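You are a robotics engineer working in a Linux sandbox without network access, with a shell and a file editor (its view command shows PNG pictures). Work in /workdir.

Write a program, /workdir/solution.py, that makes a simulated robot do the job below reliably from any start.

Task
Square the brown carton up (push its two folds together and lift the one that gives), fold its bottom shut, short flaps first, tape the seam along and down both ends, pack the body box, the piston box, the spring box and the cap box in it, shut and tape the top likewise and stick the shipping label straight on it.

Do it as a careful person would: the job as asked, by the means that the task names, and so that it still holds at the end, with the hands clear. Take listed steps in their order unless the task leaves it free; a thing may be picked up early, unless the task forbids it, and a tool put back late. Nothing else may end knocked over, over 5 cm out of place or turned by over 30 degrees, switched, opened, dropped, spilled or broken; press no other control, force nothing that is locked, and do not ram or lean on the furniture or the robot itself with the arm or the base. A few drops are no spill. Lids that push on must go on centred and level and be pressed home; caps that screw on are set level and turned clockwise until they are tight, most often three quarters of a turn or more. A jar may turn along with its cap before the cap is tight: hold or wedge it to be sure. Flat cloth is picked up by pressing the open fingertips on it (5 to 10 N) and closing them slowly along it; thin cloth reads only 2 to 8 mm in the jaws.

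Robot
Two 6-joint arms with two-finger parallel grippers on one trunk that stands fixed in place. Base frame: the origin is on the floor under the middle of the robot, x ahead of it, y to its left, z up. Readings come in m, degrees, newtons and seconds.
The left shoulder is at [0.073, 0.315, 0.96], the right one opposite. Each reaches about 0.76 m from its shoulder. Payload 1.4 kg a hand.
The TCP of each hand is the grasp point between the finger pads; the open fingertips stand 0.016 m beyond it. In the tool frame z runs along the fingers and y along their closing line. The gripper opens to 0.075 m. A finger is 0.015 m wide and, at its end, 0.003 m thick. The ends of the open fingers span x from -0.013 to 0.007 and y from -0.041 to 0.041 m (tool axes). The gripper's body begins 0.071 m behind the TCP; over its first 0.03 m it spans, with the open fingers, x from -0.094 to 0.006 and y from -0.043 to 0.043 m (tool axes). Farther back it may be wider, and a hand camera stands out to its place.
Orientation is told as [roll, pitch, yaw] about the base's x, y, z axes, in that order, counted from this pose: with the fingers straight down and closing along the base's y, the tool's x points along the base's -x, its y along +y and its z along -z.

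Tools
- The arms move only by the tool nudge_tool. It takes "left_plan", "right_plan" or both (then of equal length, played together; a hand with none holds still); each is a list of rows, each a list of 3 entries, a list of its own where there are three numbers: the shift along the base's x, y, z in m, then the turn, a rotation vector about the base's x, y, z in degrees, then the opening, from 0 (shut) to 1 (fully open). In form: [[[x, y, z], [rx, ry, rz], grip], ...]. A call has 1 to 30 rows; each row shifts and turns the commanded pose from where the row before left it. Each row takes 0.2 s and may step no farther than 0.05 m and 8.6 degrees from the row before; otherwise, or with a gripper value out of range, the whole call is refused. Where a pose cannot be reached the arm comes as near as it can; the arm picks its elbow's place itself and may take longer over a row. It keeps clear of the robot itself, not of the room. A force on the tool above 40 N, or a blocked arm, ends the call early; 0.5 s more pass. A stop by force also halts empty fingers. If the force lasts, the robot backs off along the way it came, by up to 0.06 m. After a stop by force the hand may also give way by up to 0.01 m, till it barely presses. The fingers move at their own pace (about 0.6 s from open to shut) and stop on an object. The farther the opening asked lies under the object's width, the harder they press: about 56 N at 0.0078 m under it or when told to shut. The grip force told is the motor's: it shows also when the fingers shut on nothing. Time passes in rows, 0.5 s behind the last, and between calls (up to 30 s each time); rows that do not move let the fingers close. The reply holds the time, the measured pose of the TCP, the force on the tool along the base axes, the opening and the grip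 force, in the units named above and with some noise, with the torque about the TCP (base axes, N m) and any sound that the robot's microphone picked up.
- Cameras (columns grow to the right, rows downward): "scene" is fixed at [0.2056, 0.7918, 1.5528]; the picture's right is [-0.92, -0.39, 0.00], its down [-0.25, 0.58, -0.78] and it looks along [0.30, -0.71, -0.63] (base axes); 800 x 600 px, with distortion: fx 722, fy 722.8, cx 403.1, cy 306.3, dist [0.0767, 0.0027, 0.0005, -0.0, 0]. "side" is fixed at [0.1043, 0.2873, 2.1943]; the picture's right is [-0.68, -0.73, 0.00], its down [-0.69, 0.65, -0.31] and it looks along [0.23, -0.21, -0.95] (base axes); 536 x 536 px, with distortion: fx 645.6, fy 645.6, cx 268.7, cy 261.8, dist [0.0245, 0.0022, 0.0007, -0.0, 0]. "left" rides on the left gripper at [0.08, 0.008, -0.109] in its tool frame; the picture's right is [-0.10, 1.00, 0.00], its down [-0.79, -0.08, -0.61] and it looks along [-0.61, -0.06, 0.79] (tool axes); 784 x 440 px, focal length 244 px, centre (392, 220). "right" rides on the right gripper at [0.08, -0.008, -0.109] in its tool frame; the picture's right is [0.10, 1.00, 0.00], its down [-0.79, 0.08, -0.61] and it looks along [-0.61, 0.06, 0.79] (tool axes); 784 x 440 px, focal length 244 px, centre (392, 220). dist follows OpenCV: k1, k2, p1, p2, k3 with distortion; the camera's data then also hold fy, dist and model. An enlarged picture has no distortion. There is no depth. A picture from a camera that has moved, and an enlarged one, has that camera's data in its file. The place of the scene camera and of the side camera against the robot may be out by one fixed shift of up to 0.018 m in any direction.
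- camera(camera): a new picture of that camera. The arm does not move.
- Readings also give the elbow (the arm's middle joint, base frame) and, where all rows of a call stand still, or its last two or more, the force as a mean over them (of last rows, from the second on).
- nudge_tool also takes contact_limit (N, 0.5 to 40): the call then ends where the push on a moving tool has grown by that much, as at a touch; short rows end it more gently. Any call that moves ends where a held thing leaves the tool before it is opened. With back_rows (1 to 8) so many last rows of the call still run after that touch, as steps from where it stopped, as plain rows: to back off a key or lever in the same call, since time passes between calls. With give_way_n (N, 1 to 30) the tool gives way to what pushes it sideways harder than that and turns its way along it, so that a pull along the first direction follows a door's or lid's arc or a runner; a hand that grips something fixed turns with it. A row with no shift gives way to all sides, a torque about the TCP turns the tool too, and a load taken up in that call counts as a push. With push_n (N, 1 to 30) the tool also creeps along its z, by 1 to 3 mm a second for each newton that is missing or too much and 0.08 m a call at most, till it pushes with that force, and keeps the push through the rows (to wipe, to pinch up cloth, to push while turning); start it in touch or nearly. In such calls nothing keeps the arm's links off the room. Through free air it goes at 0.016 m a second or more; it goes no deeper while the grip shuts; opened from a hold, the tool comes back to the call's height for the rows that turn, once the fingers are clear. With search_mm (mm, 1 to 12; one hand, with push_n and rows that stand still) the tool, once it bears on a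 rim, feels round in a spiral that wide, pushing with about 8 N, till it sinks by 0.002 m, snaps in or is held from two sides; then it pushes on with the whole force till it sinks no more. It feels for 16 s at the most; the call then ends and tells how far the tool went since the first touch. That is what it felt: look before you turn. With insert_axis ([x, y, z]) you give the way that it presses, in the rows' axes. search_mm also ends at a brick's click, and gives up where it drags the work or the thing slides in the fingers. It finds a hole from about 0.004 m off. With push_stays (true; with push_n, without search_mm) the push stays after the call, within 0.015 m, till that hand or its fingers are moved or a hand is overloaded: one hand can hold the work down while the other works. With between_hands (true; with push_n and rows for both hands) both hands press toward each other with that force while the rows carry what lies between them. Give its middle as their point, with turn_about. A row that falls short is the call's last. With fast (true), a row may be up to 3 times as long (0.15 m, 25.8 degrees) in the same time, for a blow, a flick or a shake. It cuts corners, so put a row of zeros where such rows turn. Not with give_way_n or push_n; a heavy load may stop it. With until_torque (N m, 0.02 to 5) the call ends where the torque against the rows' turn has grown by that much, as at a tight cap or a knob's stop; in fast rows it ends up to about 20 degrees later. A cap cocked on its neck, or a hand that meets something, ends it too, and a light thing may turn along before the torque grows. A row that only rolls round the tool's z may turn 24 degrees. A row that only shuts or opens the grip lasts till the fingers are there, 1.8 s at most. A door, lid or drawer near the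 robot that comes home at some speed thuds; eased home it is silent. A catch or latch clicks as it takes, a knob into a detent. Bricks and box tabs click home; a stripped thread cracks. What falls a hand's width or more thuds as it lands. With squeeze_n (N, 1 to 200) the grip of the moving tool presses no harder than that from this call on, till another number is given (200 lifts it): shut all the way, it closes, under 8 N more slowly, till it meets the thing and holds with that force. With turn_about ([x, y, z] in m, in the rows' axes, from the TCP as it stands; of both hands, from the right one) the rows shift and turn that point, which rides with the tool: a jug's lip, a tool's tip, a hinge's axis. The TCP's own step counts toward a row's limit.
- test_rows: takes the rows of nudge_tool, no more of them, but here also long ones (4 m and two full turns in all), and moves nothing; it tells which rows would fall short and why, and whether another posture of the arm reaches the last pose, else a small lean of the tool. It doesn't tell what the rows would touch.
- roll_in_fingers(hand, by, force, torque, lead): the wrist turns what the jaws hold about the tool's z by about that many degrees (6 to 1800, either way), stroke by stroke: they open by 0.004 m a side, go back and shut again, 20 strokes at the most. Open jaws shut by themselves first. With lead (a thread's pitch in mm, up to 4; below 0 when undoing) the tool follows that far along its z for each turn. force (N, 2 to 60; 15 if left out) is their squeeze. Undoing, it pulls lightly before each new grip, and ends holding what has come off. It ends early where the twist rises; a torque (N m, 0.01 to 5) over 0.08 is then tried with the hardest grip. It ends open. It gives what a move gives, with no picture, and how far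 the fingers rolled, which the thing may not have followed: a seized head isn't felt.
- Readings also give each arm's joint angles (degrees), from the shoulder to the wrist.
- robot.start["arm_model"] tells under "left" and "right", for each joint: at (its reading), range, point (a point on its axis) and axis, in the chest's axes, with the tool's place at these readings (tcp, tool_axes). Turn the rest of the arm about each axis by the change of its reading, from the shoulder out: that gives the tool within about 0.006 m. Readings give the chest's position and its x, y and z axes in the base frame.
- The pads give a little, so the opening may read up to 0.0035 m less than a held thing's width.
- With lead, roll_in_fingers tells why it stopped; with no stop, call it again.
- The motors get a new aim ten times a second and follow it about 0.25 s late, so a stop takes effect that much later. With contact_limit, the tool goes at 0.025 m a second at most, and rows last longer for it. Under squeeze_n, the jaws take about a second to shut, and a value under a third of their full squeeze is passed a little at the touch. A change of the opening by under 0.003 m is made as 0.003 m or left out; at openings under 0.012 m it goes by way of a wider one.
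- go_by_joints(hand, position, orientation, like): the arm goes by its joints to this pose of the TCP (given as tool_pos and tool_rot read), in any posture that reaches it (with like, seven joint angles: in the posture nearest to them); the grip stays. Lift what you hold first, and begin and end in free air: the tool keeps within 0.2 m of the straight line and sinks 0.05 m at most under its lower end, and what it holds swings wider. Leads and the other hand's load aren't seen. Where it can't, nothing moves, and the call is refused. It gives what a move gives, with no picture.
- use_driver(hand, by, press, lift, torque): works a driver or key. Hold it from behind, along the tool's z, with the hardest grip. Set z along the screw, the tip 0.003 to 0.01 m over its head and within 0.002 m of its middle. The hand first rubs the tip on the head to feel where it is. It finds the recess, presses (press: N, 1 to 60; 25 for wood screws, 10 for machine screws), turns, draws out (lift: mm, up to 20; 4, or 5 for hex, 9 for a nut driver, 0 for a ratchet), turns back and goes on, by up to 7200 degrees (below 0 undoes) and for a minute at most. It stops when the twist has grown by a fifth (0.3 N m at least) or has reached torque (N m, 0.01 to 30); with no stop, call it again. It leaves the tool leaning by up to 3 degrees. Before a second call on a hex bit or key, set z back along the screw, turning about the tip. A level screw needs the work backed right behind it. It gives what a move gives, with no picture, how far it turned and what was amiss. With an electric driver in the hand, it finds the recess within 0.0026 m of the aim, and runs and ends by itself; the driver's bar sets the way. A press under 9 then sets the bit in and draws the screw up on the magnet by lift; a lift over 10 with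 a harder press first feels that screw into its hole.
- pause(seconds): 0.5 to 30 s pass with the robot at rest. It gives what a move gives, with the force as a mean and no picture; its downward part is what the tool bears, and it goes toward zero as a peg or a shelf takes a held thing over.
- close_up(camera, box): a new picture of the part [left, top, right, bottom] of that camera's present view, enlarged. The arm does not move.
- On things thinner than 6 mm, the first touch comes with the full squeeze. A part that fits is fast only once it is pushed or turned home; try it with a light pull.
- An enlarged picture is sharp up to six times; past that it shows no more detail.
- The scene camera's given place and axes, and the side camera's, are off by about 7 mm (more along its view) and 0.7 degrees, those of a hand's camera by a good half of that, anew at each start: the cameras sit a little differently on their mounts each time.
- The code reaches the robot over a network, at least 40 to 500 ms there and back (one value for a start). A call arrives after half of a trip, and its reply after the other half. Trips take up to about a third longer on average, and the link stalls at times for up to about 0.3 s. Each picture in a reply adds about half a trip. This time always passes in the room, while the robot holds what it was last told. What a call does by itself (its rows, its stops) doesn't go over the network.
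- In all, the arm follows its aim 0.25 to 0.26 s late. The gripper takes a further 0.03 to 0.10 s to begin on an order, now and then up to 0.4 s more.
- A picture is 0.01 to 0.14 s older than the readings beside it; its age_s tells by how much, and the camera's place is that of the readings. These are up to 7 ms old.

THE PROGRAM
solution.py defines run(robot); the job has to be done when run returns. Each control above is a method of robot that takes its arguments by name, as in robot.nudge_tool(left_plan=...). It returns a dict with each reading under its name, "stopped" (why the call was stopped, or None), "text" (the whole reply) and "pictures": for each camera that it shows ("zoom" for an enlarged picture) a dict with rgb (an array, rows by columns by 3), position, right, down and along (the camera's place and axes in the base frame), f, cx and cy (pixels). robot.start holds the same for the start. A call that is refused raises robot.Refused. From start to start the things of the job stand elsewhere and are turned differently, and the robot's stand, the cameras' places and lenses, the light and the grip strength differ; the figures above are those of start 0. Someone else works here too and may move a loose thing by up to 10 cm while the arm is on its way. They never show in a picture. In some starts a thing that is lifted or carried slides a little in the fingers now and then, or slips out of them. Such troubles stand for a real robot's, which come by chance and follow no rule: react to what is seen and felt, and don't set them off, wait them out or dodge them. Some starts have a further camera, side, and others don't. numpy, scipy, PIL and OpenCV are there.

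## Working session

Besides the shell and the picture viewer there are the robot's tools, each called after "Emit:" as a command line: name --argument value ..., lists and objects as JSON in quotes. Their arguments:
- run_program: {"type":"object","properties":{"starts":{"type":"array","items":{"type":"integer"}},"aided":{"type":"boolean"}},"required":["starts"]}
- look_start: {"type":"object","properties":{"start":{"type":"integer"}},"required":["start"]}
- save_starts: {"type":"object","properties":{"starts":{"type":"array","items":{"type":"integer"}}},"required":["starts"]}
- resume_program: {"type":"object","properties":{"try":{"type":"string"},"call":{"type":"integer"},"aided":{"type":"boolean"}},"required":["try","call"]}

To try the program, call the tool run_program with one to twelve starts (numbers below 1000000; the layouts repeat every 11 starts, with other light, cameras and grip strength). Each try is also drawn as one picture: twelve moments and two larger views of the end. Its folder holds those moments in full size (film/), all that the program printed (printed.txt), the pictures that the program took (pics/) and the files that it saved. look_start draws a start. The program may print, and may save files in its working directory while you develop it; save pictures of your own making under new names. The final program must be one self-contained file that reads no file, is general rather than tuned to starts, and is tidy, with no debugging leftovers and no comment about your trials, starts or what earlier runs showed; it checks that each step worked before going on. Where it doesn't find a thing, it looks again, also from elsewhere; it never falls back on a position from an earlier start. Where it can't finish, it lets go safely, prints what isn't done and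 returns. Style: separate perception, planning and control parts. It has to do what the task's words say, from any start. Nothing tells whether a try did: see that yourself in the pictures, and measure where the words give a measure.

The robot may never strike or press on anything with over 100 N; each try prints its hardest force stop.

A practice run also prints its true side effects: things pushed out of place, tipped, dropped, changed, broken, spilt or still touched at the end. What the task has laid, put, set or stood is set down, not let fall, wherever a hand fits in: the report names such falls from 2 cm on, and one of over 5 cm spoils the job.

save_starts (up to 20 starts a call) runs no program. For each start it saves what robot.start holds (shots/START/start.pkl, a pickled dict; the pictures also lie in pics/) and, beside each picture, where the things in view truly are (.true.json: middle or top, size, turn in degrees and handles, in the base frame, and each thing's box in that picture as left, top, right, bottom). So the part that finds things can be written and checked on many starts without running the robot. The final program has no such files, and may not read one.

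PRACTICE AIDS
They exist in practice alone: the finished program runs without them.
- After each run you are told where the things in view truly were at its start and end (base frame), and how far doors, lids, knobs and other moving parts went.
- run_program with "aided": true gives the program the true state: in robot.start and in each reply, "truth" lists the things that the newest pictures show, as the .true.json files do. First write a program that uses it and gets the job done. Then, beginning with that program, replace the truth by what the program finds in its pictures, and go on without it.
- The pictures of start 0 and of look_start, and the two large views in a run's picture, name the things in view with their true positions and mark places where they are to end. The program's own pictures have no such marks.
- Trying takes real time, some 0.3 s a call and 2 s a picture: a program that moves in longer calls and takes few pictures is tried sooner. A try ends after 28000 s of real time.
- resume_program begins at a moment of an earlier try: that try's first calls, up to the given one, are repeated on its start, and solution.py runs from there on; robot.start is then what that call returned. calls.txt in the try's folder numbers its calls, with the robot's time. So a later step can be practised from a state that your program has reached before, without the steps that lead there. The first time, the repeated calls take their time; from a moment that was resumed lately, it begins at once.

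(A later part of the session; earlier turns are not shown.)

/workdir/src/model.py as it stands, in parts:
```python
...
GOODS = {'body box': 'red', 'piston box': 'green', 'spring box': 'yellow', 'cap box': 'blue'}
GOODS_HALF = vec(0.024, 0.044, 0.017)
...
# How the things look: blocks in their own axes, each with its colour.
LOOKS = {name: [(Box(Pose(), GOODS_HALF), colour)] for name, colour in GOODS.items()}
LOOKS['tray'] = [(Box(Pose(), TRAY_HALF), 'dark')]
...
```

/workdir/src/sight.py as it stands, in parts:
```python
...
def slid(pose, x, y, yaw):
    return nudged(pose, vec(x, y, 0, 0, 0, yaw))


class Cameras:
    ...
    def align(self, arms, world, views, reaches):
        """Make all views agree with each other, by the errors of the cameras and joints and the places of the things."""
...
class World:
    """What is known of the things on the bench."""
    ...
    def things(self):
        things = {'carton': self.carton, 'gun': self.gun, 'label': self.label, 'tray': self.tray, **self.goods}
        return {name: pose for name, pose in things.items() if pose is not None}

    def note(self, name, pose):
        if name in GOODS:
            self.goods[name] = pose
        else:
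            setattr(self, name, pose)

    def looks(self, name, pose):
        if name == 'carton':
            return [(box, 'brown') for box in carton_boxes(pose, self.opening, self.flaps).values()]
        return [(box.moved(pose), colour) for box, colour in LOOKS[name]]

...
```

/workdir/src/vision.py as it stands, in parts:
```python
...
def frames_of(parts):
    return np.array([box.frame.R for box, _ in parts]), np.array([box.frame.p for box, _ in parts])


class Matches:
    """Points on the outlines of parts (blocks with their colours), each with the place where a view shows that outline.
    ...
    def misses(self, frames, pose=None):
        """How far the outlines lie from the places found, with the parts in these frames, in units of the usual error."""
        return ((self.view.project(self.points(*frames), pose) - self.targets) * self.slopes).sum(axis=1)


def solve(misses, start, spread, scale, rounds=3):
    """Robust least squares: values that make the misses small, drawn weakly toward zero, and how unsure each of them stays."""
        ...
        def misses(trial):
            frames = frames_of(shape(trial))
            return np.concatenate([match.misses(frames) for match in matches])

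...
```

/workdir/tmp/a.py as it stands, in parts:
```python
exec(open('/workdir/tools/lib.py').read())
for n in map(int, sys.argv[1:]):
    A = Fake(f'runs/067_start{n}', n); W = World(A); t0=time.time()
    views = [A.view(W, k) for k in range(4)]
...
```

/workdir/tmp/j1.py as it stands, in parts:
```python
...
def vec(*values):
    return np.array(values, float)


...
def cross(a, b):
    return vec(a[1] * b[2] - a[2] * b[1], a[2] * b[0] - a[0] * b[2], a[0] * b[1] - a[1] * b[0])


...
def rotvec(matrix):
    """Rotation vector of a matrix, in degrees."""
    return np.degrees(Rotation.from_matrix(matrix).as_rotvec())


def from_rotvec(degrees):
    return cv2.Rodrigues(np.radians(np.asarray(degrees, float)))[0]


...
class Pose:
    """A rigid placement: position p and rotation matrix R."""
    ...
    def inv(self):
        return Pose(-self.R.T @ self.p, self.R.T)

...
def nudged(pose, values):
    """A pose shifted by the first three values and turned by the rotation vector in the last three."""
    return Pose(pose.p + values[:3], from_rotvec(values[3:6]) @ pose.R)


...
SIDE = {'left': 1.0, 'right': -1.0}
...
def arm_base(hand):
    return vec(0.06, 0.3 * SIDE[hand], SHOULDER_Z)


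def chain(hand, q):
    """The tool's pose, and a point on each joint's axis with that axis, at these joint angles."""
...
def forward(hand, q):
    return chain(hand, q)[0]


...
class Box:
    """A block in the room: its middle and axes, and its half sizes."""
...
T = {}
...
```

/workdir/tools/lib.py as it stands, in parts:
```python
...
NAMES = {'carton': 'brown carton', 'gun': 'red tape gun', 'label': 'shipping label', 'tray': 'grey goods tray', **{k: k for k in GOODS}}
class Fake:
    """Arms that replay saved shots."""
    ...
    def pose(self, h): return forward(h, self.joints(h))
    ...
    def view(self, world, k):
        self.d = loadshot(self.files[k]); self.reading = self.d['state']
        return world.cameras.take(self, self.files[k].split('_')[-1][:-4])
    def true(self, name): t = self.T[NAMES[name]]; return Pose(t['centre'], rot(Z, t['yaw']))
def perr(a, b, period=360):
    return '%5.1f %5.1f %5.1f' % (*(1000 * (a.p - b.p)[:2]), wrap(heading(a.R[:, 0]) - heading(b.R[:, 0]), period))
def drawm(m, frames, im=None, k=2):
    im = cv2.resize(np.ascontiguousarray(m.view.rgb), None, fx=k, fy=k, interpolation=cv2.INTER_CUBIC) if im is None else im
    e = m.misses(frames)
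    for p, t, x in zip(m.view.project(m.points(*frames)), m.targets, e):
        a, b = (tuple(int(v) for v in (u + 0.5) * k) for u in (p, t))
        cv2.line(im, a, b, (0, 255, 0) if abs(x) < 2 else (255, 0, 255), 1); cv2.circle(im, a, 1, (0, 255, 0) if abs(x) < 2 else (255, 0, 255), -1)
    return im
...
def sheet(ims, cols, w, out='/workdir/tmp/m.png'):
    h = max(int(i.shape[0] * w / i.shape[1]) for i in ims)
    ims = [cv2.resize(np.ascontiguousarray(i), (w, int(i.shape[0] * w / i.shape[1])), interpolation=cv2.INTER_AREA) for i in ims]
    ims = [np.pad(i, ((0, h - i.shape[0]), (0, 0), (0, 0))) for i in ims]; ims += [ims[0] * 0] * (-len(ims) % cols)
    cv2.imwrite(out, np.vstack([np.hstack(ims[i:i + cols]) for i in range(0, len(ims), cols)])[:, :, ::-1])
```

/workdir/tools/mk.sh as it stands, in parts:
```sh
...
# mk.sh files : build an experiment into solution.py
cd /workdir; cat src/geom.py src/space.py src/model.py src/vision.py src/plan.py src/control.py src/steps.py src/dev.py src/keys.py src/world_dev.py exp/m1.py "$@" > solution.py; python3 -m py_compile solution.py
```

```bash
cd /workdir && python3 - <<'E'
import re
s=open('src/model.py').read()
s=s.replace("LOOKS = {name: [(Box(Pose(), GOODS_HALF), colour)] for name, colour in GOODS.items()}","LOOKS = {name: [(Box(Pose(), GOODS_HALF), colour), (Box(Pose(GOODS_HALF * Z), (0.02, 0.022, 0.0002)), 'white')] for name, colour in GOODS.items()}")
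open('src/model.py','w').write(s)
E
cat > tmp/b.py <<'E'
exec(open('/workdir/tools/lib.py').read())
for n in map(int, sys.argv[1:]):
    A = Fake(f'runs/067_start{n}', n); W = World(A); t0=time.time()
    views = [A.view(W, k) for k in range(32)]
    for name in NAMES: W.note(name, slid(A.true(name), 0.008, -0.005, 1))
    q=W.cameras.align(A,W,views,ROUGH+FINE)
    print(n,'%.2f'%q,' '.join('%s[%s]'%(k[:4],perr(p,A.true(k))) for k,p in W.things().items()).replace('  ',' '),round(time.time()-t0))
    print('    ',*[A.offset[h].round(1) for h in SIDE],*[np.r_[1000*e[:3],e[3:]].round(1) for e in W.cameras.error.values()])
    pickle.dump(([(v.pose.p,v.pose.R) for v in views],{k:(p.p,p.R) for k,p in W.things().items()},A.offset,W.cameras.error),open(f'tmp/cal{n}.pkl','wb'))
    if n==int(sys.argv[1]): sheet([drawm(W.cameras.matches[k],W.cameras.frames) for k in (0,1,4,9,18,24)],2,1000,f'tmp/m{n}.png')
E
export OMP_NUM_THREADS=1 OPENBLAS_NUM_THREADS=1; python3 tmp/b.py 5 0 1 2 3 4 > tmp/o1 & python3 tmp/b.py 6 7 8 9 10 17 > tmp/o2; wait; cat tmp/o1 tmp/o2
```

```text
5 0.76 cart[ -2.7  5.7  0.4] gun[ 9.4  4.9  3.6] labe[ 4.6  1.1  0.9] tray[ -7.4  6.9  0.9] body[ -8.0  7.2  0.5] pist[ -6.4  6.5  1.2] spri[ -7.3  9.0  2.3] cap [ -6.2  8.3  1.0] 6
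     [-0.9 -0.5  0.3  0.9 -0.2  0.2] [ 0.9  0.4 -0.3 -0.9  0.8 -2.1] [  6.8  10.9 -11.6   0.2  -0.4  -0.6] [16.2 -3.4 -9.9  0.5 -0.8 -0.6] [ 4.6 -1.3  5.1  0.  -0.  -0.2] [-4.   3.8 -5.4 -0.6  0.2  0.1]
0 0.78 cart[ -9.2 -9.1 -0.6] gun[ -5.8 -10.5  1.8] labe[-13.4 -13.1 -1.7] tray[ -5.7 -6.5 -0.7] body[ -5.1 -5.5 -0.3] pist[ -6.3 -5.6 -0.5] spri[ -4.4 -7.1  1.0] cap [ -6.2 -7.0 -0.4] 7
     [ 0.5 -0.2  0.4  1.1  0.   1.5] [-1.   0.2  0.2  3.1 -0.4 -4.4] [  5.6   2.  -18.1  -0.2   0.4   0.9] [ -1.    6.3 -25.4   0.    0.3   0.5] [ 2.  -1.6 -6.1 -0.4  0.1 -0.1] [-1.8  2.4  2.1  0.2  0.1 -0.2]
1 0.76 cart[ -7.8  9.9  1.6] gun[ 6.1  9.2  3.0] labe[ 2.8  5.9  1.6] tray[-12.7 11.6  1.2] body[-14.4 11.3  1.1] pist[-12.3 10.9  1.4] spri[-13.8 13.3  1.7] cap [-11.7 13.1  1.3] 6
     [-1.3  0.1  0.5  3.   1.1  3.4] [ 2.1  0.2 -0.1 -0.6  1.9 -0.6] [  7.7  10.9 -11.8  -0.5  -0.3  -1.4] [31.4 -7.9 -2.   0.7 -0.9 -0.3] [ 1.1  0.4 -8.  -0.3  0.1 -0.3] [ 0.3 -3.1 -2.  -0.3  0.4  0.2]
2 0.77 cart[-11.4  7.7  0.7] gun[ -1.2  9.2  2.2] labe[ -4.3  6.1  1.1] tray[-14.3  7.4  0.6] body[-13.9  7.2 -0.2] pist[-13.4  7.0 -0.1] spri[-13.8  8.4  1.1] cap [-13.1  8.8  1.0] 6
     [-0.5  0.1  0.4  3.1  2.3  0.1] [ 0.5  0.7  0.   0.6 -1.   3.9] [-7.  -8.2  5.4  0.3 -0.2 -0.9] [ 18.9  11.3 -17.9  -0.1  -0.4  -0.3] [-5.8 -2.7  0.2  0.2 -0.   0.2] [ 1.7  0.6 -8.3  0.3 -0.5 -0.1]
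3 0.80 cart[ -1.5  9.4  1.6] gun[ 14.8 10.8  3.6] labe[ 18.9  7.1  0.7] tray[ -7.1 11.3  1.3] body[ -9.1 10.5  1.5] pist[ -6.5 10.3  1.4] spri[ -8.1 14.0  2.1] cap [ -6.3 13.4  1.4] 6
     [-1.3 -0.   0.2  1.1  1.3  0.6] [ 1.2  0.2 -0.5 -2.  -1.  -2.3] [-12.9   1.7  -6.7  -0.2  -0.8  -1.1] [ -7.2 -15.   -0.7   0.3  -1.6  -0.4] [-4.6  3.1 -6.6 -0.3 -0.1  0.1] [-0.6 -0.7 -2.3 -0.2  0.3  0. ]
4 0.79 cart[ -6.3 -2.4 -0.4] gun[ -1.3 -2.9  1.5] labe[ -4.8 -5.1 -0.5] tray[ -3.8 -1.6 -0.8] body[ -3.7  0.1 -0.2] pist[ -4.7 -1.3 -0.3] spri[ -2.9 -0.5 -0.1] cap [ -3.6 -1.9 -0.2] 6
     [-0.3 -0.4  0.6  0.3 -1.1 -1.1] [-1.2  0.5  0.4  1.6 -1.4  0.1] [ 3.2  3.9 -8.9  0.2  0.4  0.3] [ -7.5   5.4 -16.1   0.1   0.3   0.4] [-0.4  2.8 -5.2 -0.2 -0.3 -0.1] [-1.1  1.5  1.8 -0.5  0.   0.1]
6 0.80 cart[ -4.9  9.3  0.7] gun[ 6.2 10.3  2.7] labe[ 2.8  8.0  0.6] tray[ -8.8 10.7  0.7] body[ -9.5 10.7  0.5] pist[ -8.0 10.1  0.9] spri[ -9.2 12.0  1.1] cap [ -7.9 11.7  0.4] 6
     [-0.6 -0.4  0.5  0.8  0.8 -3.2] [ 0.6  0.4 -0.6 -0.8 -1.6 -0.9] [ 6.7  0.5 -9.8 -0.4 -0.3 -1. ] [ 8.  -8.9 -9.1 -0.  -0.4  0.7] [ 4.4  2.4 -1.6  0.   0.2  0.2] [-0.1 -1.  -4.3 -0.4 -0.1 -0.1]
7 0.84 cart[ 7.2 -0.5  0.5] gun[ 16.0 -1.7  1.9] labe[ 9.9 -3.0  0.3] tray[ 6.1  1.2  0.4] body[ 4.9  1.8  0.4] pist[ 6.1  1.2  0.2] spri[ 5.7  2.5  1.2] cap [ 6.6  2.1  0.5] 7
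     [ 0.8 -0.4  0.3 -1.9  2.6  2.6] [ 1.   0.5 -0.8 -2.   2.3 -2.7] [-1.3 -8.1 -6.1  0.2 -0.   0.1] [  2.6  -0.7 -10.6   0.2  -0.3  -0.1] [ 5.5  0.6 -6.4 -0.1  0.4 -0.2] [ 1.1 -0.6 -8.6 -0.3  0.6  0.1]
8 0.75 cart[-10.6 -3.7 -1.0] gun[ -5.7 -4.7  1.5] labe[-13.9 -9.5 -0.1] tray[ -8.1 -2.2 -0.5] body[ -7.9 -0.9 -0.4] pist[ -8.7 -0.7 -0.6] spri[ -7.2 -2.3 -0.0] cap [ -8.6 -1.8 -0.9] 6
     [ 0.8  0.1  0.1  1.6  1.3 -1.8] [-0.   1.2 -1.   3.5  1.3 -2.5] [ -0.9   8.4 -26.1  -0.3   0.4   0.3] [  6.6  -1.1 -15.5   0.2   0.8  -0. ] [-0.2 -1.6 -8.4 -0.5  0.1  0.3] [ 1.1 -3.2  2.   0.1  0.1 -0.2]
9 0.82 cart[ 0.4  5.7  1.0] gun[ 10.7  5.9  2.3] labe[ 6.4  2.9  0.2] tray[ -1.8  7.7  0.7] body[ -2.2  7.6  0.7] pist[ -1.0  7.3  0.9] spri[ -2.3  9.1  1.4] cap [ -1.5  8.7  0.5] 6
     [-0.7  0.7 -0.7  0.9 -0.1 -3. ] [ 1.2 -0.2  0.2 -1.5  2.   2.6] [12.9 -0.8 -3.5  0.1 -0.7 -0.2] [13.1 -3.2 -8.1  0.6  0.5 -0.2] [-0.6  4.  -3.  -0.2 -0.2  0.1] [-0.6  0.3  0.4 -0.9  0.1  0.3]
10 0.66 cart[ 8.7 -9.7 -1.3] gun[ 12.0 -13.2  0.7] labe[ 1.1 -12.5 -0.4] tray[ 12.9 -9.0 -1.5] body[ 12.3 -8.6 -1.6] pist[ 11.1 -8.1 -0.9] spri[ 13.1 -10.8 -0.1] cap [ 12.4 -9.8 -0.1] 6
     [ 0.4 -0.1 -0.2 -2.2 -1.5  1.1] [-1.3  0.3 -0.1 -0.6  0.4 -1.3] [13.1 -6.  -7.1  0.2  0.3  0.5] [-32.8  -2.8  -1.9   0.2   0.1   0.6] [-0.4 -3.5 -8.6 -0.5  0.4  0.2] [ 3.1  2.3 -6.4 -0.2  0.1 -0.2]
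17 0.80 cart[ -4.2  8.4  0.8] gun[ 7.5  9.4  3.0] labe[ 3.9  7.5  1.3] tray[ -8.5 10.2  0.8] body[ -9.4 10.2  0.6] pist[ -7.7  9.6  1.1] spri[ -8.6 11.7  1.4] cap [ -7.3 11.8  0.5] 6
     [-0.8 -0.5  0.6  0.8  0.8 -3. ] [ 0.6  0.4 -0.4 -0.8 -1.6 -1.3] [ 0.5  5.1 -3.7 -0.4 -0.3 -0.9] [  4.1 -15.2  13.7  -0.3  -0.2  -0.8] [ 3.5  0.7 -4.  -0.2 -0.1  0. ] [ 1.3  1.5  5.7 -0.3  0.2 -0.1]
```

View /workdir/tmp/m5.png

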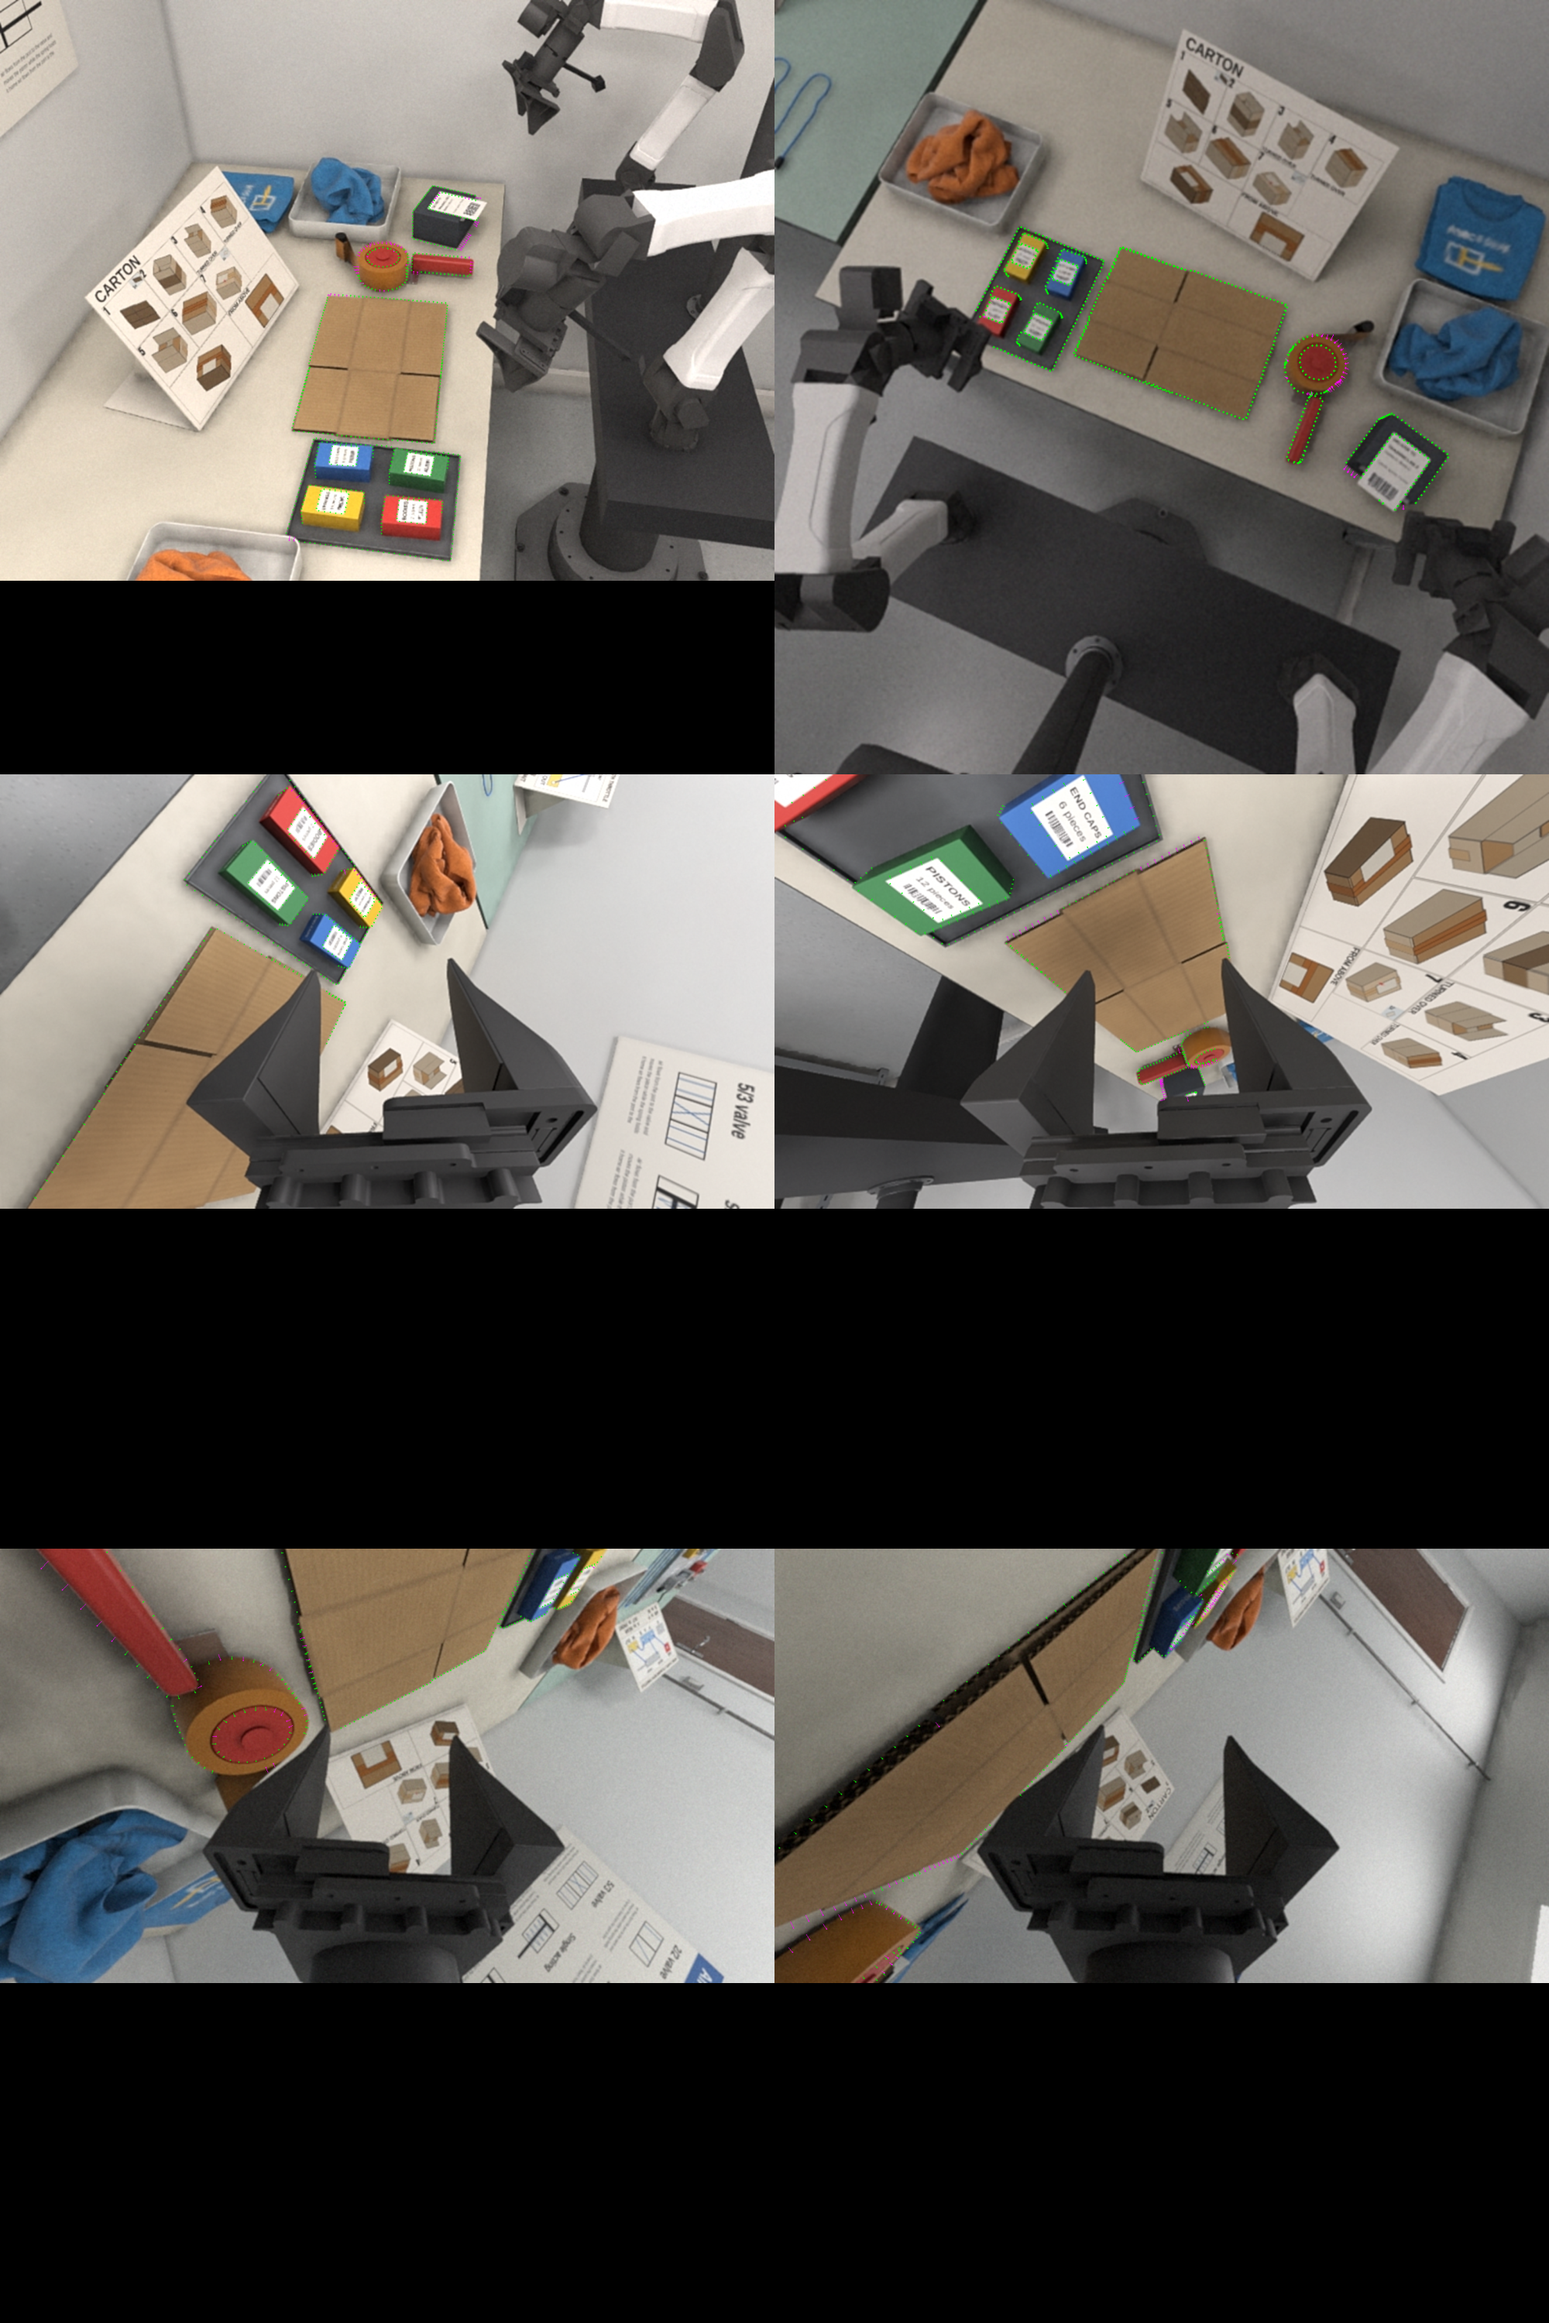

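```bash
cd /workdir && cat > tmp/c.py <<'E'
exec(open('/workdir/tools/lib.py').read())
def grav(hand,q):
    tool,pts,axes=chain(hand,q)
    ms=[((pts[1]+pts[2])/2,1.5,2),((pts[2]+pts[3])/2,1.0,3),((pts[3]+pts[4])/2,0.45,4),(tool*vec(-0.044,0,-0.14),0.4,5),(tool*vec(-0.02,0,-0.09),0.7,6)]
    t=np.zeros(6)
    for c,m,n in ms: t[:n]+=(np.cross(c-pts[:n],-9.8*m*Z)*axes[:n]).sum(1)
    return t
# per-view free poses against true things
for n in map(int, sys.argv[1:]):
    A = Fake(f'runs/067_start{n}', n); W = World(A)
    views = [A.view(W, k) for k in range(32)]
    P,things,_,_=pickle.load(open(f'tmp/cal{n}.pkl','rb'))
    use=['carton','tray']+list(GOODS)
    a=np.array([things[k][0] for k in use]); b=np.array([A.true(k).p for k in use]); b[:,2]=a[:,2]
    u,_,v=np.linalg.svd((b-b.mean(0))[:,:2].T@(a-a.mean(0))[:,:2]); R=np.eye(3); R[:2,:2]=u@v; G=Pose(b.mean(0)-R@a.mean(0),R)
    for k in things: W.note(k,G*Pose(*things[k]))
    print(n,' '.join('%s[%s]'%(k[:4],perr(p,A.true(k))) for k,p in W.things().items()).replace('  ',' '))
    for v,p in zip(views,P): v.pose=G*Pose(*p)
    parts=[p for k in use for p in W.looks(k,W.things()[k])]; others=[(b,None) for k in ('gun','label') for b,_ in W.looks(k,W.things()[k])]+ROBOT_LOOKS
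    F=frames_of(parts); out=[]
    for v in views:
        start=v.pose; x=np.zeros(6)
        for reach in (0.008,0.004):
            m=Matches(v,parts,others,reach)
            x,d=solve(lambda x:m.misses(F,nudged(start,x)),x,np.array([.005]*3+[1.]*3),1.0); v.pose=nudged(start,x)
        e=m.misses(F); out.append((v.camera,v.joints,v.pose.p,v.pose.R,d,len(e),np.median(abs(e)) if len(e) else 0, v.joints is not None and grav(v.camera,v.joints)))
    pickle.dump((out,{h:(m.p,m.R) for h,m in W.cameras.mount.items()},{k:(p.p,p.R) for k,p in W.things().items()}),open(f'tmp/free{n}.pkl','wb'))
    print('   ',np.array([o[5] for o in out]),np.median([o[6] for o in out]).round(2))
E
export OMP_NUM_THREADS=1 OPENBLAS_NUM_THREADS=1; python3 tmp/c.py 5 0 1 2 3 4 > tmp/o1 & python3 tmp/c.py 6 7 8 9 10 17 > tmp/o2; wait; cat tmp/o1 tmp/o2 | grep -v "^   "; tail -1 tmp/o1
cat > tmp/d.py <<'E'
exec(open('/workdir/tools/lib.py').read())
D={}
for n in [0,1,2,3,4,5,6,17,7,8,9,10]:
    out,mount,_=pickle.load(open(f'tmp/free{n}.pkl','rb'))
    for h in SIDE: D[n,h]=([o for o in out if o[0]==h and o[5]>90],Pose(*mount[h]))
def cam(h,o,mount,p):
    q=o[1]+p[:6]+p[18:24]*o[7]+p[24:30]*np.tanh(o[7]/0.05)
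    B=Pose(arm_base(h)); return B*Pose(p[12:15]*1e-3,from_rotvec(p[15:18]))*B.inv()*forward(h,q)*mount*Pose(p[6:9]*1e-3,from_rotvec(p[9:12]))
for label,base,g,s in (('plain',0,0,0),('base shift',1,0,0),('base 6',2,0,0),('grav',0,1,0),('sign',0,0,1),('all',2,1,1)):
    E=[]; print(label)
    for (n,h),(obs,mount) in D.items():
        sp=np.r_[[2]*6,[4]*3,[.5]*3,[8 if base else 1e-4]*3,[.7 if base>1 else 1e-4]*2,1e-4,np.array([.3,.3,.3,2,2,2])*(g+1e-4),[.5*s+1e-4]*6]
        def res(p,w=True):
            r=[]
            for o in obs:
                c=cam(h,o,mount,p); e=np.r_[o[2]-c.p,rotvec(o[3]@c.R.T)]; r.append(e/np.hypot(o[4],[.0005]*3+[.1]*3)*2.4 if w else e)
            return np.concatenate(r)
        p,_=solve(res,np.zeros(30),sp,1.0,3) if 0 else (None,None)
        from scipy.optimize import least_squares
        p=least_squares(lambda x:np.r_[res(x*sp)/2.4,x],np.zeros(30)).x*sp
        E.append(res(p,False).reshape(-1,6)*(1000,1000,1000,1,1,1))
        if label in ('base 6','plain'): print('  ',n,h[0],len(obs),p[:6].round(1),p[6:12].round(1),*([p[12:17].round(1)] if base else []))
    print('   rms',np.sqrt((np.vstack(E)**2).mean(0)).round(2))
E
python3 tmp/d.py
```

```text
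5 cart[ 0.6 -2.2 -0.5] gun[ 7.1 -3.1  2.7] labe[ -0.6 -5.1 -0.1] tray[ -0.5 -0.2  0.0] body[ -0.4  1.1 -0.4] pist[ -0.2  0.3  0.2] spri[ 0.4  0.9  1.4] cap [ 0.0  0.1  0.1]
0 cart[ -0.1 -2.5  0.2] gun[ 7.3 -2.8  2.6] labe[ 2.1 -6.9 -0.9] tray[ -0.1  0.4  0.0] body[ -0.1  0.5  0.4] pist[ -0.1  0.4  0.3] spri[ 0.5  0.5  1.8] cap [ -0.1  0.7  0.4]
1 cart[ 0.0 -1.2  0.4] gun[ 7.4 -3.4  1.8] labe[ -0.1 -4.5  0.4] tray[ 0.2 -0.2 -0.0] body[ -0.5  0.8 -0.1] pist[ -0.3  0.4  0.2] spri[ 0.2  0.2  0.5] cap [ 0.4 -0.0  0.1]
2 cart[ 0.0 -0.1  0.2] gun[ 6.9  1.0  1.7] labe[ 2.0 -1.1  0.5] tray[ -0.6 -0.4 -0.0] body[ 0.3  0.1 -0.7] pist[ -0.2 -0.1 -0.7] spri[ 0.3  0.0  0.5] cap [ 0.1  0.4  0.4]
3 cart[ -0.1 -1.5  0.1] gun[ 7.5 -1.5  2.1] labe[ 6.8 -4.2 -0.9] tray[ 0.3 -0.3 -0.2] body[ -0.5  0.6  0.0] pist[ -0.2  0.3 -0.1] spri[ 0.6  0.8  0.6] cap [ -0.0  0.1 -0.2]
4 cart[ -0.2 -1.1  0.2] gun[ 7.5 -1.4  2.1] labe[ 5.6 -4.0  0.0] tray[ -0.1 -0.3 -0.3] body[ -0.3  0.8  0.4] pist[ -0.4 -0.6  0.2] spri[ 0.4  1.3  0.5] cap [ 0.5 -0.0  0.4]
6 cart[ 0.2 -1.5 -0.1] gun[ 6.0 -1.3  1.8] labe[ 0.4 -2.6 -0.3] tray[ -0.2 -0.0 -0.2] body[ -0.2  0.9 -0.4] pist[ -0.1  0.3  0.1] spri[ 0.1  0.4  0.2] cap [ 0.1  0.0 -0.5]
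7 cart[ -0.3 -1.8  0.1] gun[ 6.0 -3.2  1.5] labe[ -1.4 -4.3 -0.1] tray[ 0.2 -0.2  0.0] body[ -0.6  0.9 -0.0] pist[ 0.0  0.2 -0.2] spri[ 0.2  0.6  0.8] cap [ 0.4  0.2  0.1]
8 cart[ -0.2 -2.1 -0.5] gun[ 7.6 -2.5  2.0] labe[ 1.5 -8.1  0.5] tray[ 0.0 -0.2  0.1] body[ -0.1  0.5  0.1] pist[ -0.1  0.8 -0.1] spri[ 0.5  0.3  0.5] cap [ -0.1  0.8 -0.4]
9 cart[ -0.3 -1.9  0.4] gun[ 6.8 -2.7  1.7] labe[ 0.7 -4.1 -0.4] tray[ 0.0 -0.0  0.2] body[ 0.1  0.5  0.1] pist[ 0.3  0.2  0.3] spri[ -0.1  0.8  0.8] cap [ -0.1  0.4 -0.0]
10 cart[ -0.1 -0.3 -0.4] gun[ 7.8 -2.7  1.6] labe[ 0.1 -4.2  0.5] tray[ 0.6  0.3 -0.7] body[ -0.7 -0.2 -0.8] pist[ -0.6  0.3 -0.1] spri[ 0.1 -0.6  0.7] cap [ 0.7  0.4  0.8]
17 cart[ 0.2 -2.0 -0.1] gun[ 5.9 -1.9  2.0] labe[ -0.2 -2.6  0.3] tray[ -0.3 -0.1 -0.2] body[ -0.3  1.0 -0.4] pist[ -0.2  0.3  0.1] spri[ 0.4  0.4  0.4] cap [ 0.2  0.4 -0.5]
    [356 472 415 334 242 160 315 307 282 163 303 183 246 311 343 208 303 287 282 291 309 220 267 281 269 293 149 286 277 300 135 300] 0.38
plain
   0 l 11 [-0.3  0.3 -0.5  1.5 -0.   1.5] [ 2.9 -3.1 -5.2 -0.4  0.1 -0.2]
   0 r 12 [-0.7  1.2 -1.8  3.9 -0.5 -5. ] [-3.2 -1.2  6.6  0.2  0.  -0.2]
   1 l 14 [-0.2  1.1 -1.8  4.   0.9  3.3] [ 1.6 -3.5 -1.8 -0.2  0.1 -0.3]
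   1 r 14 [ 0.5  0.1  0.5 -1.   1.8 -0.9] [ 0.6 -0.7 -3.2 -0.1  0.3  0.2]
   2 l 13 [ 0.4  0.9 -1.8  4.2  2.2  0.2] [-6.2 -7.5  7.6  0.1  0.1  0.3]
   2 r 13 [-0.7  0.7 -0.3  0.5 -1.3  3.3] [ 2.1 -1.5 -7.1  0.3 -0.5 -0.2]
   3 l 14 [ 0.3  0.4 -0.6  1.4  1.3  0.7] [-4.9  1.  -4.4 -0.4 -0.   0.1]
   3 r 14 [ 0.1 -0.8  2.  -3.4 -0.8 -2.1] [-0.1  2.7 -5.9 -0.2  0.2  0. ]
   4 l 15 [-0.6  0.   0.1  0.3 -1.1 -0.9] [-0.9  2.2 -3.8 -0.2 -0.3 -0.1]
   4 r 15 [-1.3  0.9 -0.2  1.7 -1.8 -0.5] [-1.   0.2  2.7 -0.6 -0.1 -0.1]
   5 l 14 [-0.1  0.2 -0.4  1.1 -0.3  0.2] [ 4.  -2.6  5.9  0.   0.1 -0.1]
   5 r 12 [ 0.4 -0.4  1.2 -1.8  1.1 -1.9] [-2.6  5.5 -5.6 -0.5 -0.  -0.1]
   6 l 13 [ 0.7  0.3 -0.6  1.3  0.9 -2.9] [2.9 0.5 2.  0.  0.2 0.3]
   6 r 13 [-0.6 -0.4  1.1 -1.8 -1.7 -1.2] [-0.9  0.6 -6.1 -0.3 -0.2 -0.2]
   17 l 13 [ 0.6  0.3 -0.6  1.3  0.8 -2.8] [ 2.8 -1.  -0.9 -0.2 -0.1  0.1]
   17 r 12 [-0.4 -0.5  1.4 -1.9 -1.6 -1.5] [ 0.5  2.9  3.9 -0.2  0.1 -0. ]
   7 l 15 [ 1.2 -0.7  1.5 -2.6  2.5  2.8] [  5.4   2.3 -10.3  -0.2   0.5  -0.1]
   7 r 14 [ 1.  -0.5  1.2 -2.9  2.7 -2.4] [  2.9   1.8 -10.8  -0.4   0.5   0. ]
   8 l 14 [ 0.3  0.4 -0.7  1.9  1.2 -1.9] [ 0.5 -3.5 -5.1 -0.5  0.2  0.3]
   8 r 12 [-0.3  2.  -2.7  4.1  1.2 -3.2] [ 0.  -6.1  5.6  0.1  0.1 -0.2]
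   9 l 13 [ 0.1  0.6 -0.7  0.8 -0.1 -3. ] [-0.6  2.3 -1.2 -0.2 -0.3  0.1]
   9 r 11 [ 0.6 -0.7  1.7 -2.7  2.2  2.5] [-0.1  2.6 -2.1 -0.6  0.1  0.3]
   10 l 13 [-0.5 -1.   2.1 -3.6 -1.6  1.1] [  0.1  -0.2 -14.9  -0.6   0.3   0.2]
   10 r 10 [ 0.1 -0.   0.4 -0.7  0.9 -1.3] [ 3.8  2.  -4.7 -0.4 -0.1 -0.3]
   rms [3.29 2.46 2.25 0.3  0.35 0.25]
base shift
   rms [1.45 1.37 1.15 0.28 0.31 0.22]
base 6
   0 l 11 [-0.1  0.6 -0.   1.1  0.1  1.6] [ 2.5 -2.5 -5.8 -0.2  0.1 -0.1] [ 2.2  1.5 -0.4 -0.2 -0.7]
   0 r 12 [-0.1  0.7  0.6  2.3 -0.3 -4.4] [-1.   1.6  2.5  0.2  0.1 -0.3] [12.3 -0.5  0.2  0.  -0.6]
   1 l 14 [0.1 0.3 0.2 3.2 1.  3.6] [ 0.6  0.6 -7.6 -0.2  0.1 -0.2] [12.6 -1.3 -2.4 -0.  -0.3]
   1 r 14 [ 0.7  0.9  0.1 -1.2  1.6 -0.6] [ 0.9 -2.4 -1.7 -0.   0.3  0.2] [-2.  -3.4  2.9 -0.2 -0.6]
   2 l 13 [0.4 0.5 0.2 3.1 2.3 0.2] [-6.2 -3.  -0.1  0.2  0.1  0.3] [12.  -3.  -1.4 -0.2 -0.4]
   2 r 13 [-0.1  0.9  0.   0.3 -1.2  4. ] [ 2.5 -1.2 -7.1  0.3 -0.5 -0.2] [ 3.6 -6.1  1.2 -0.2 -0.5]
   3 l 14 [0.2 0.3 0.  1.1 1.3 0.6] [-4.5  2.2 -6.7 -0.3 -0.   0.1] [ 3.5 -1.6 -0.8 -0.1 -0.4]
   3 r 14 [-0.4  0.  -0.1 -2.2 -1.2 -2.3] [-0.4 -0.5 -2.4 -0.2  0.2  0. ] [-11.6  -1.7  -0.   -0.2  -0.1]
   4 l 15 [-0.6  0.2  0.3  0.3 -1.2 -0.8] [-0.8  2.8 -5.1 -0.1 -0.3 -0.1] [ 2.2 -0.3 -1.5  0.1 -0.5]
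   4 r 15 [-0.4  0.7  0.6  1.5 -1.5  0.2] [-0.6  1.   2.  -0.5  0.   0. ] [ 9.  -4.6 -1.8 -0.1 -0.8]
   5 l 14 [-0.1  0.7 -0.1  0.9 -0.4  0.2] [ 4.1 -2.4  5.3  0.1  0.1 -0.1] [ 1.4 -0.3 -0.5 -0.1 -0.8]
   5 r 12 [ 0.2  0.   0.3 -1.2  0.7 -1.9] [-3.1  3.4 -3.3 -0.4 -0.  -0. ] [-4.9 -0.9  0.2 -0.2 -0.4]
   6 l 13 [ 0.4  0.5  0.4  0.4  0.8 -3.1] [ 3.3  2.  -1.4  0.1  0.2  0.3] [ 4.3 -4.3  1.  -0.1 -0.5]
   6 r 13 [-0.5  0.   0.1 -1.2 -1.8 -0.9] [-0.7 -1.1 -3.4 -0.3 -0.1 -0.1] [-3.5 -4.5  0.2 -0.3 -0.3]
   17 l 13 [ 0.4  0.6  0.3  0.5  0.8 -3. ] [ 3.1  0.4 -3.8 -0.1 -0.   0.1] [ 3.8 -3.2  0.8 -0.2 -0.5]
   17 r 12 [-0.5 -0.   0.1 -1.2 -1.8 -1.3] [ 0.8  1.   6.5 -0.2  0.1 -0. ] [-5.2 -3.5  0.7 -0.3 -0.2]
   7 l 15 [ 1.2 -0.2  0.1 -1.7  2.6  2.7] [ 5.2  0.4 -6.6 -0.2  0.5 -0.1] [-6.6  1.7 -1.4 -0.2 -0.2]
   7 r 14 [ 0.4  0.4 -0.1 -2.5  2.1 -2.7] [ 2.6 -0.4 -8.3 -0.3  0.4 -0. ] [-10.3   2.7   1.9  -0.2  -0.2]
   8 l 14 [ 0.2  0.8  0.2  1.2  1.1 -1.9] [ 0.2 -2.2 -7.6 -0.3  0.2  0.3] [ 4.4 -2.2  0.2 -0.1 -0.8]
   8 r 12 [ 0.4  1.1 -0.4  2.9  1.2 -2.5] [ 0.7 -3.1  3.1  0.1  0.1 -0.2] [11.1 -0.9 -0.5 -0.3 -0.5]
   9 l 13 [ 0.   0.8 -0.5  0.7 -0.1 -3. ] [-0.4  2.8 -2.2 -0.2 -0.2  0.1] [ 1.1 -1.5 -0.3 -0.  -0.3]
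   9 r 11 [ 0.5  0.   0.3 -1.7  1.9  2.6] [-0.5  0.2  1.5 -0.6  0.   0.2] [-6.3 -3.  -0.1 -0.1 -0.5]
   10 l 13 [-0.5  0.6  0.1 -2.6 -1.7  1.2] [-0.6 -4.  -8.9 -0.4  0.4  0.2] [-12.4   2.1  -0.1   0.   -1. ]
   10 r 10 [ 0.   1.   0.6 -1.3  0.5 -1.1] [ 3.2  1.5 -5.7 -0.1 -0.  -0.3] [-1.2  1.5  2.1 -0.1 -1.1]
   rms [1.37 1.28 1.12 0.2  0.22 0.19]
grav
   rms [2.99 2.46 1.86 0.27 0.29 0.25]
sign
   rms [3.22 2.44 2.2  0.27 0.29 0.26]
all
   rms [1.15 1.26 0.97 0.13 0.15 0.16]
```

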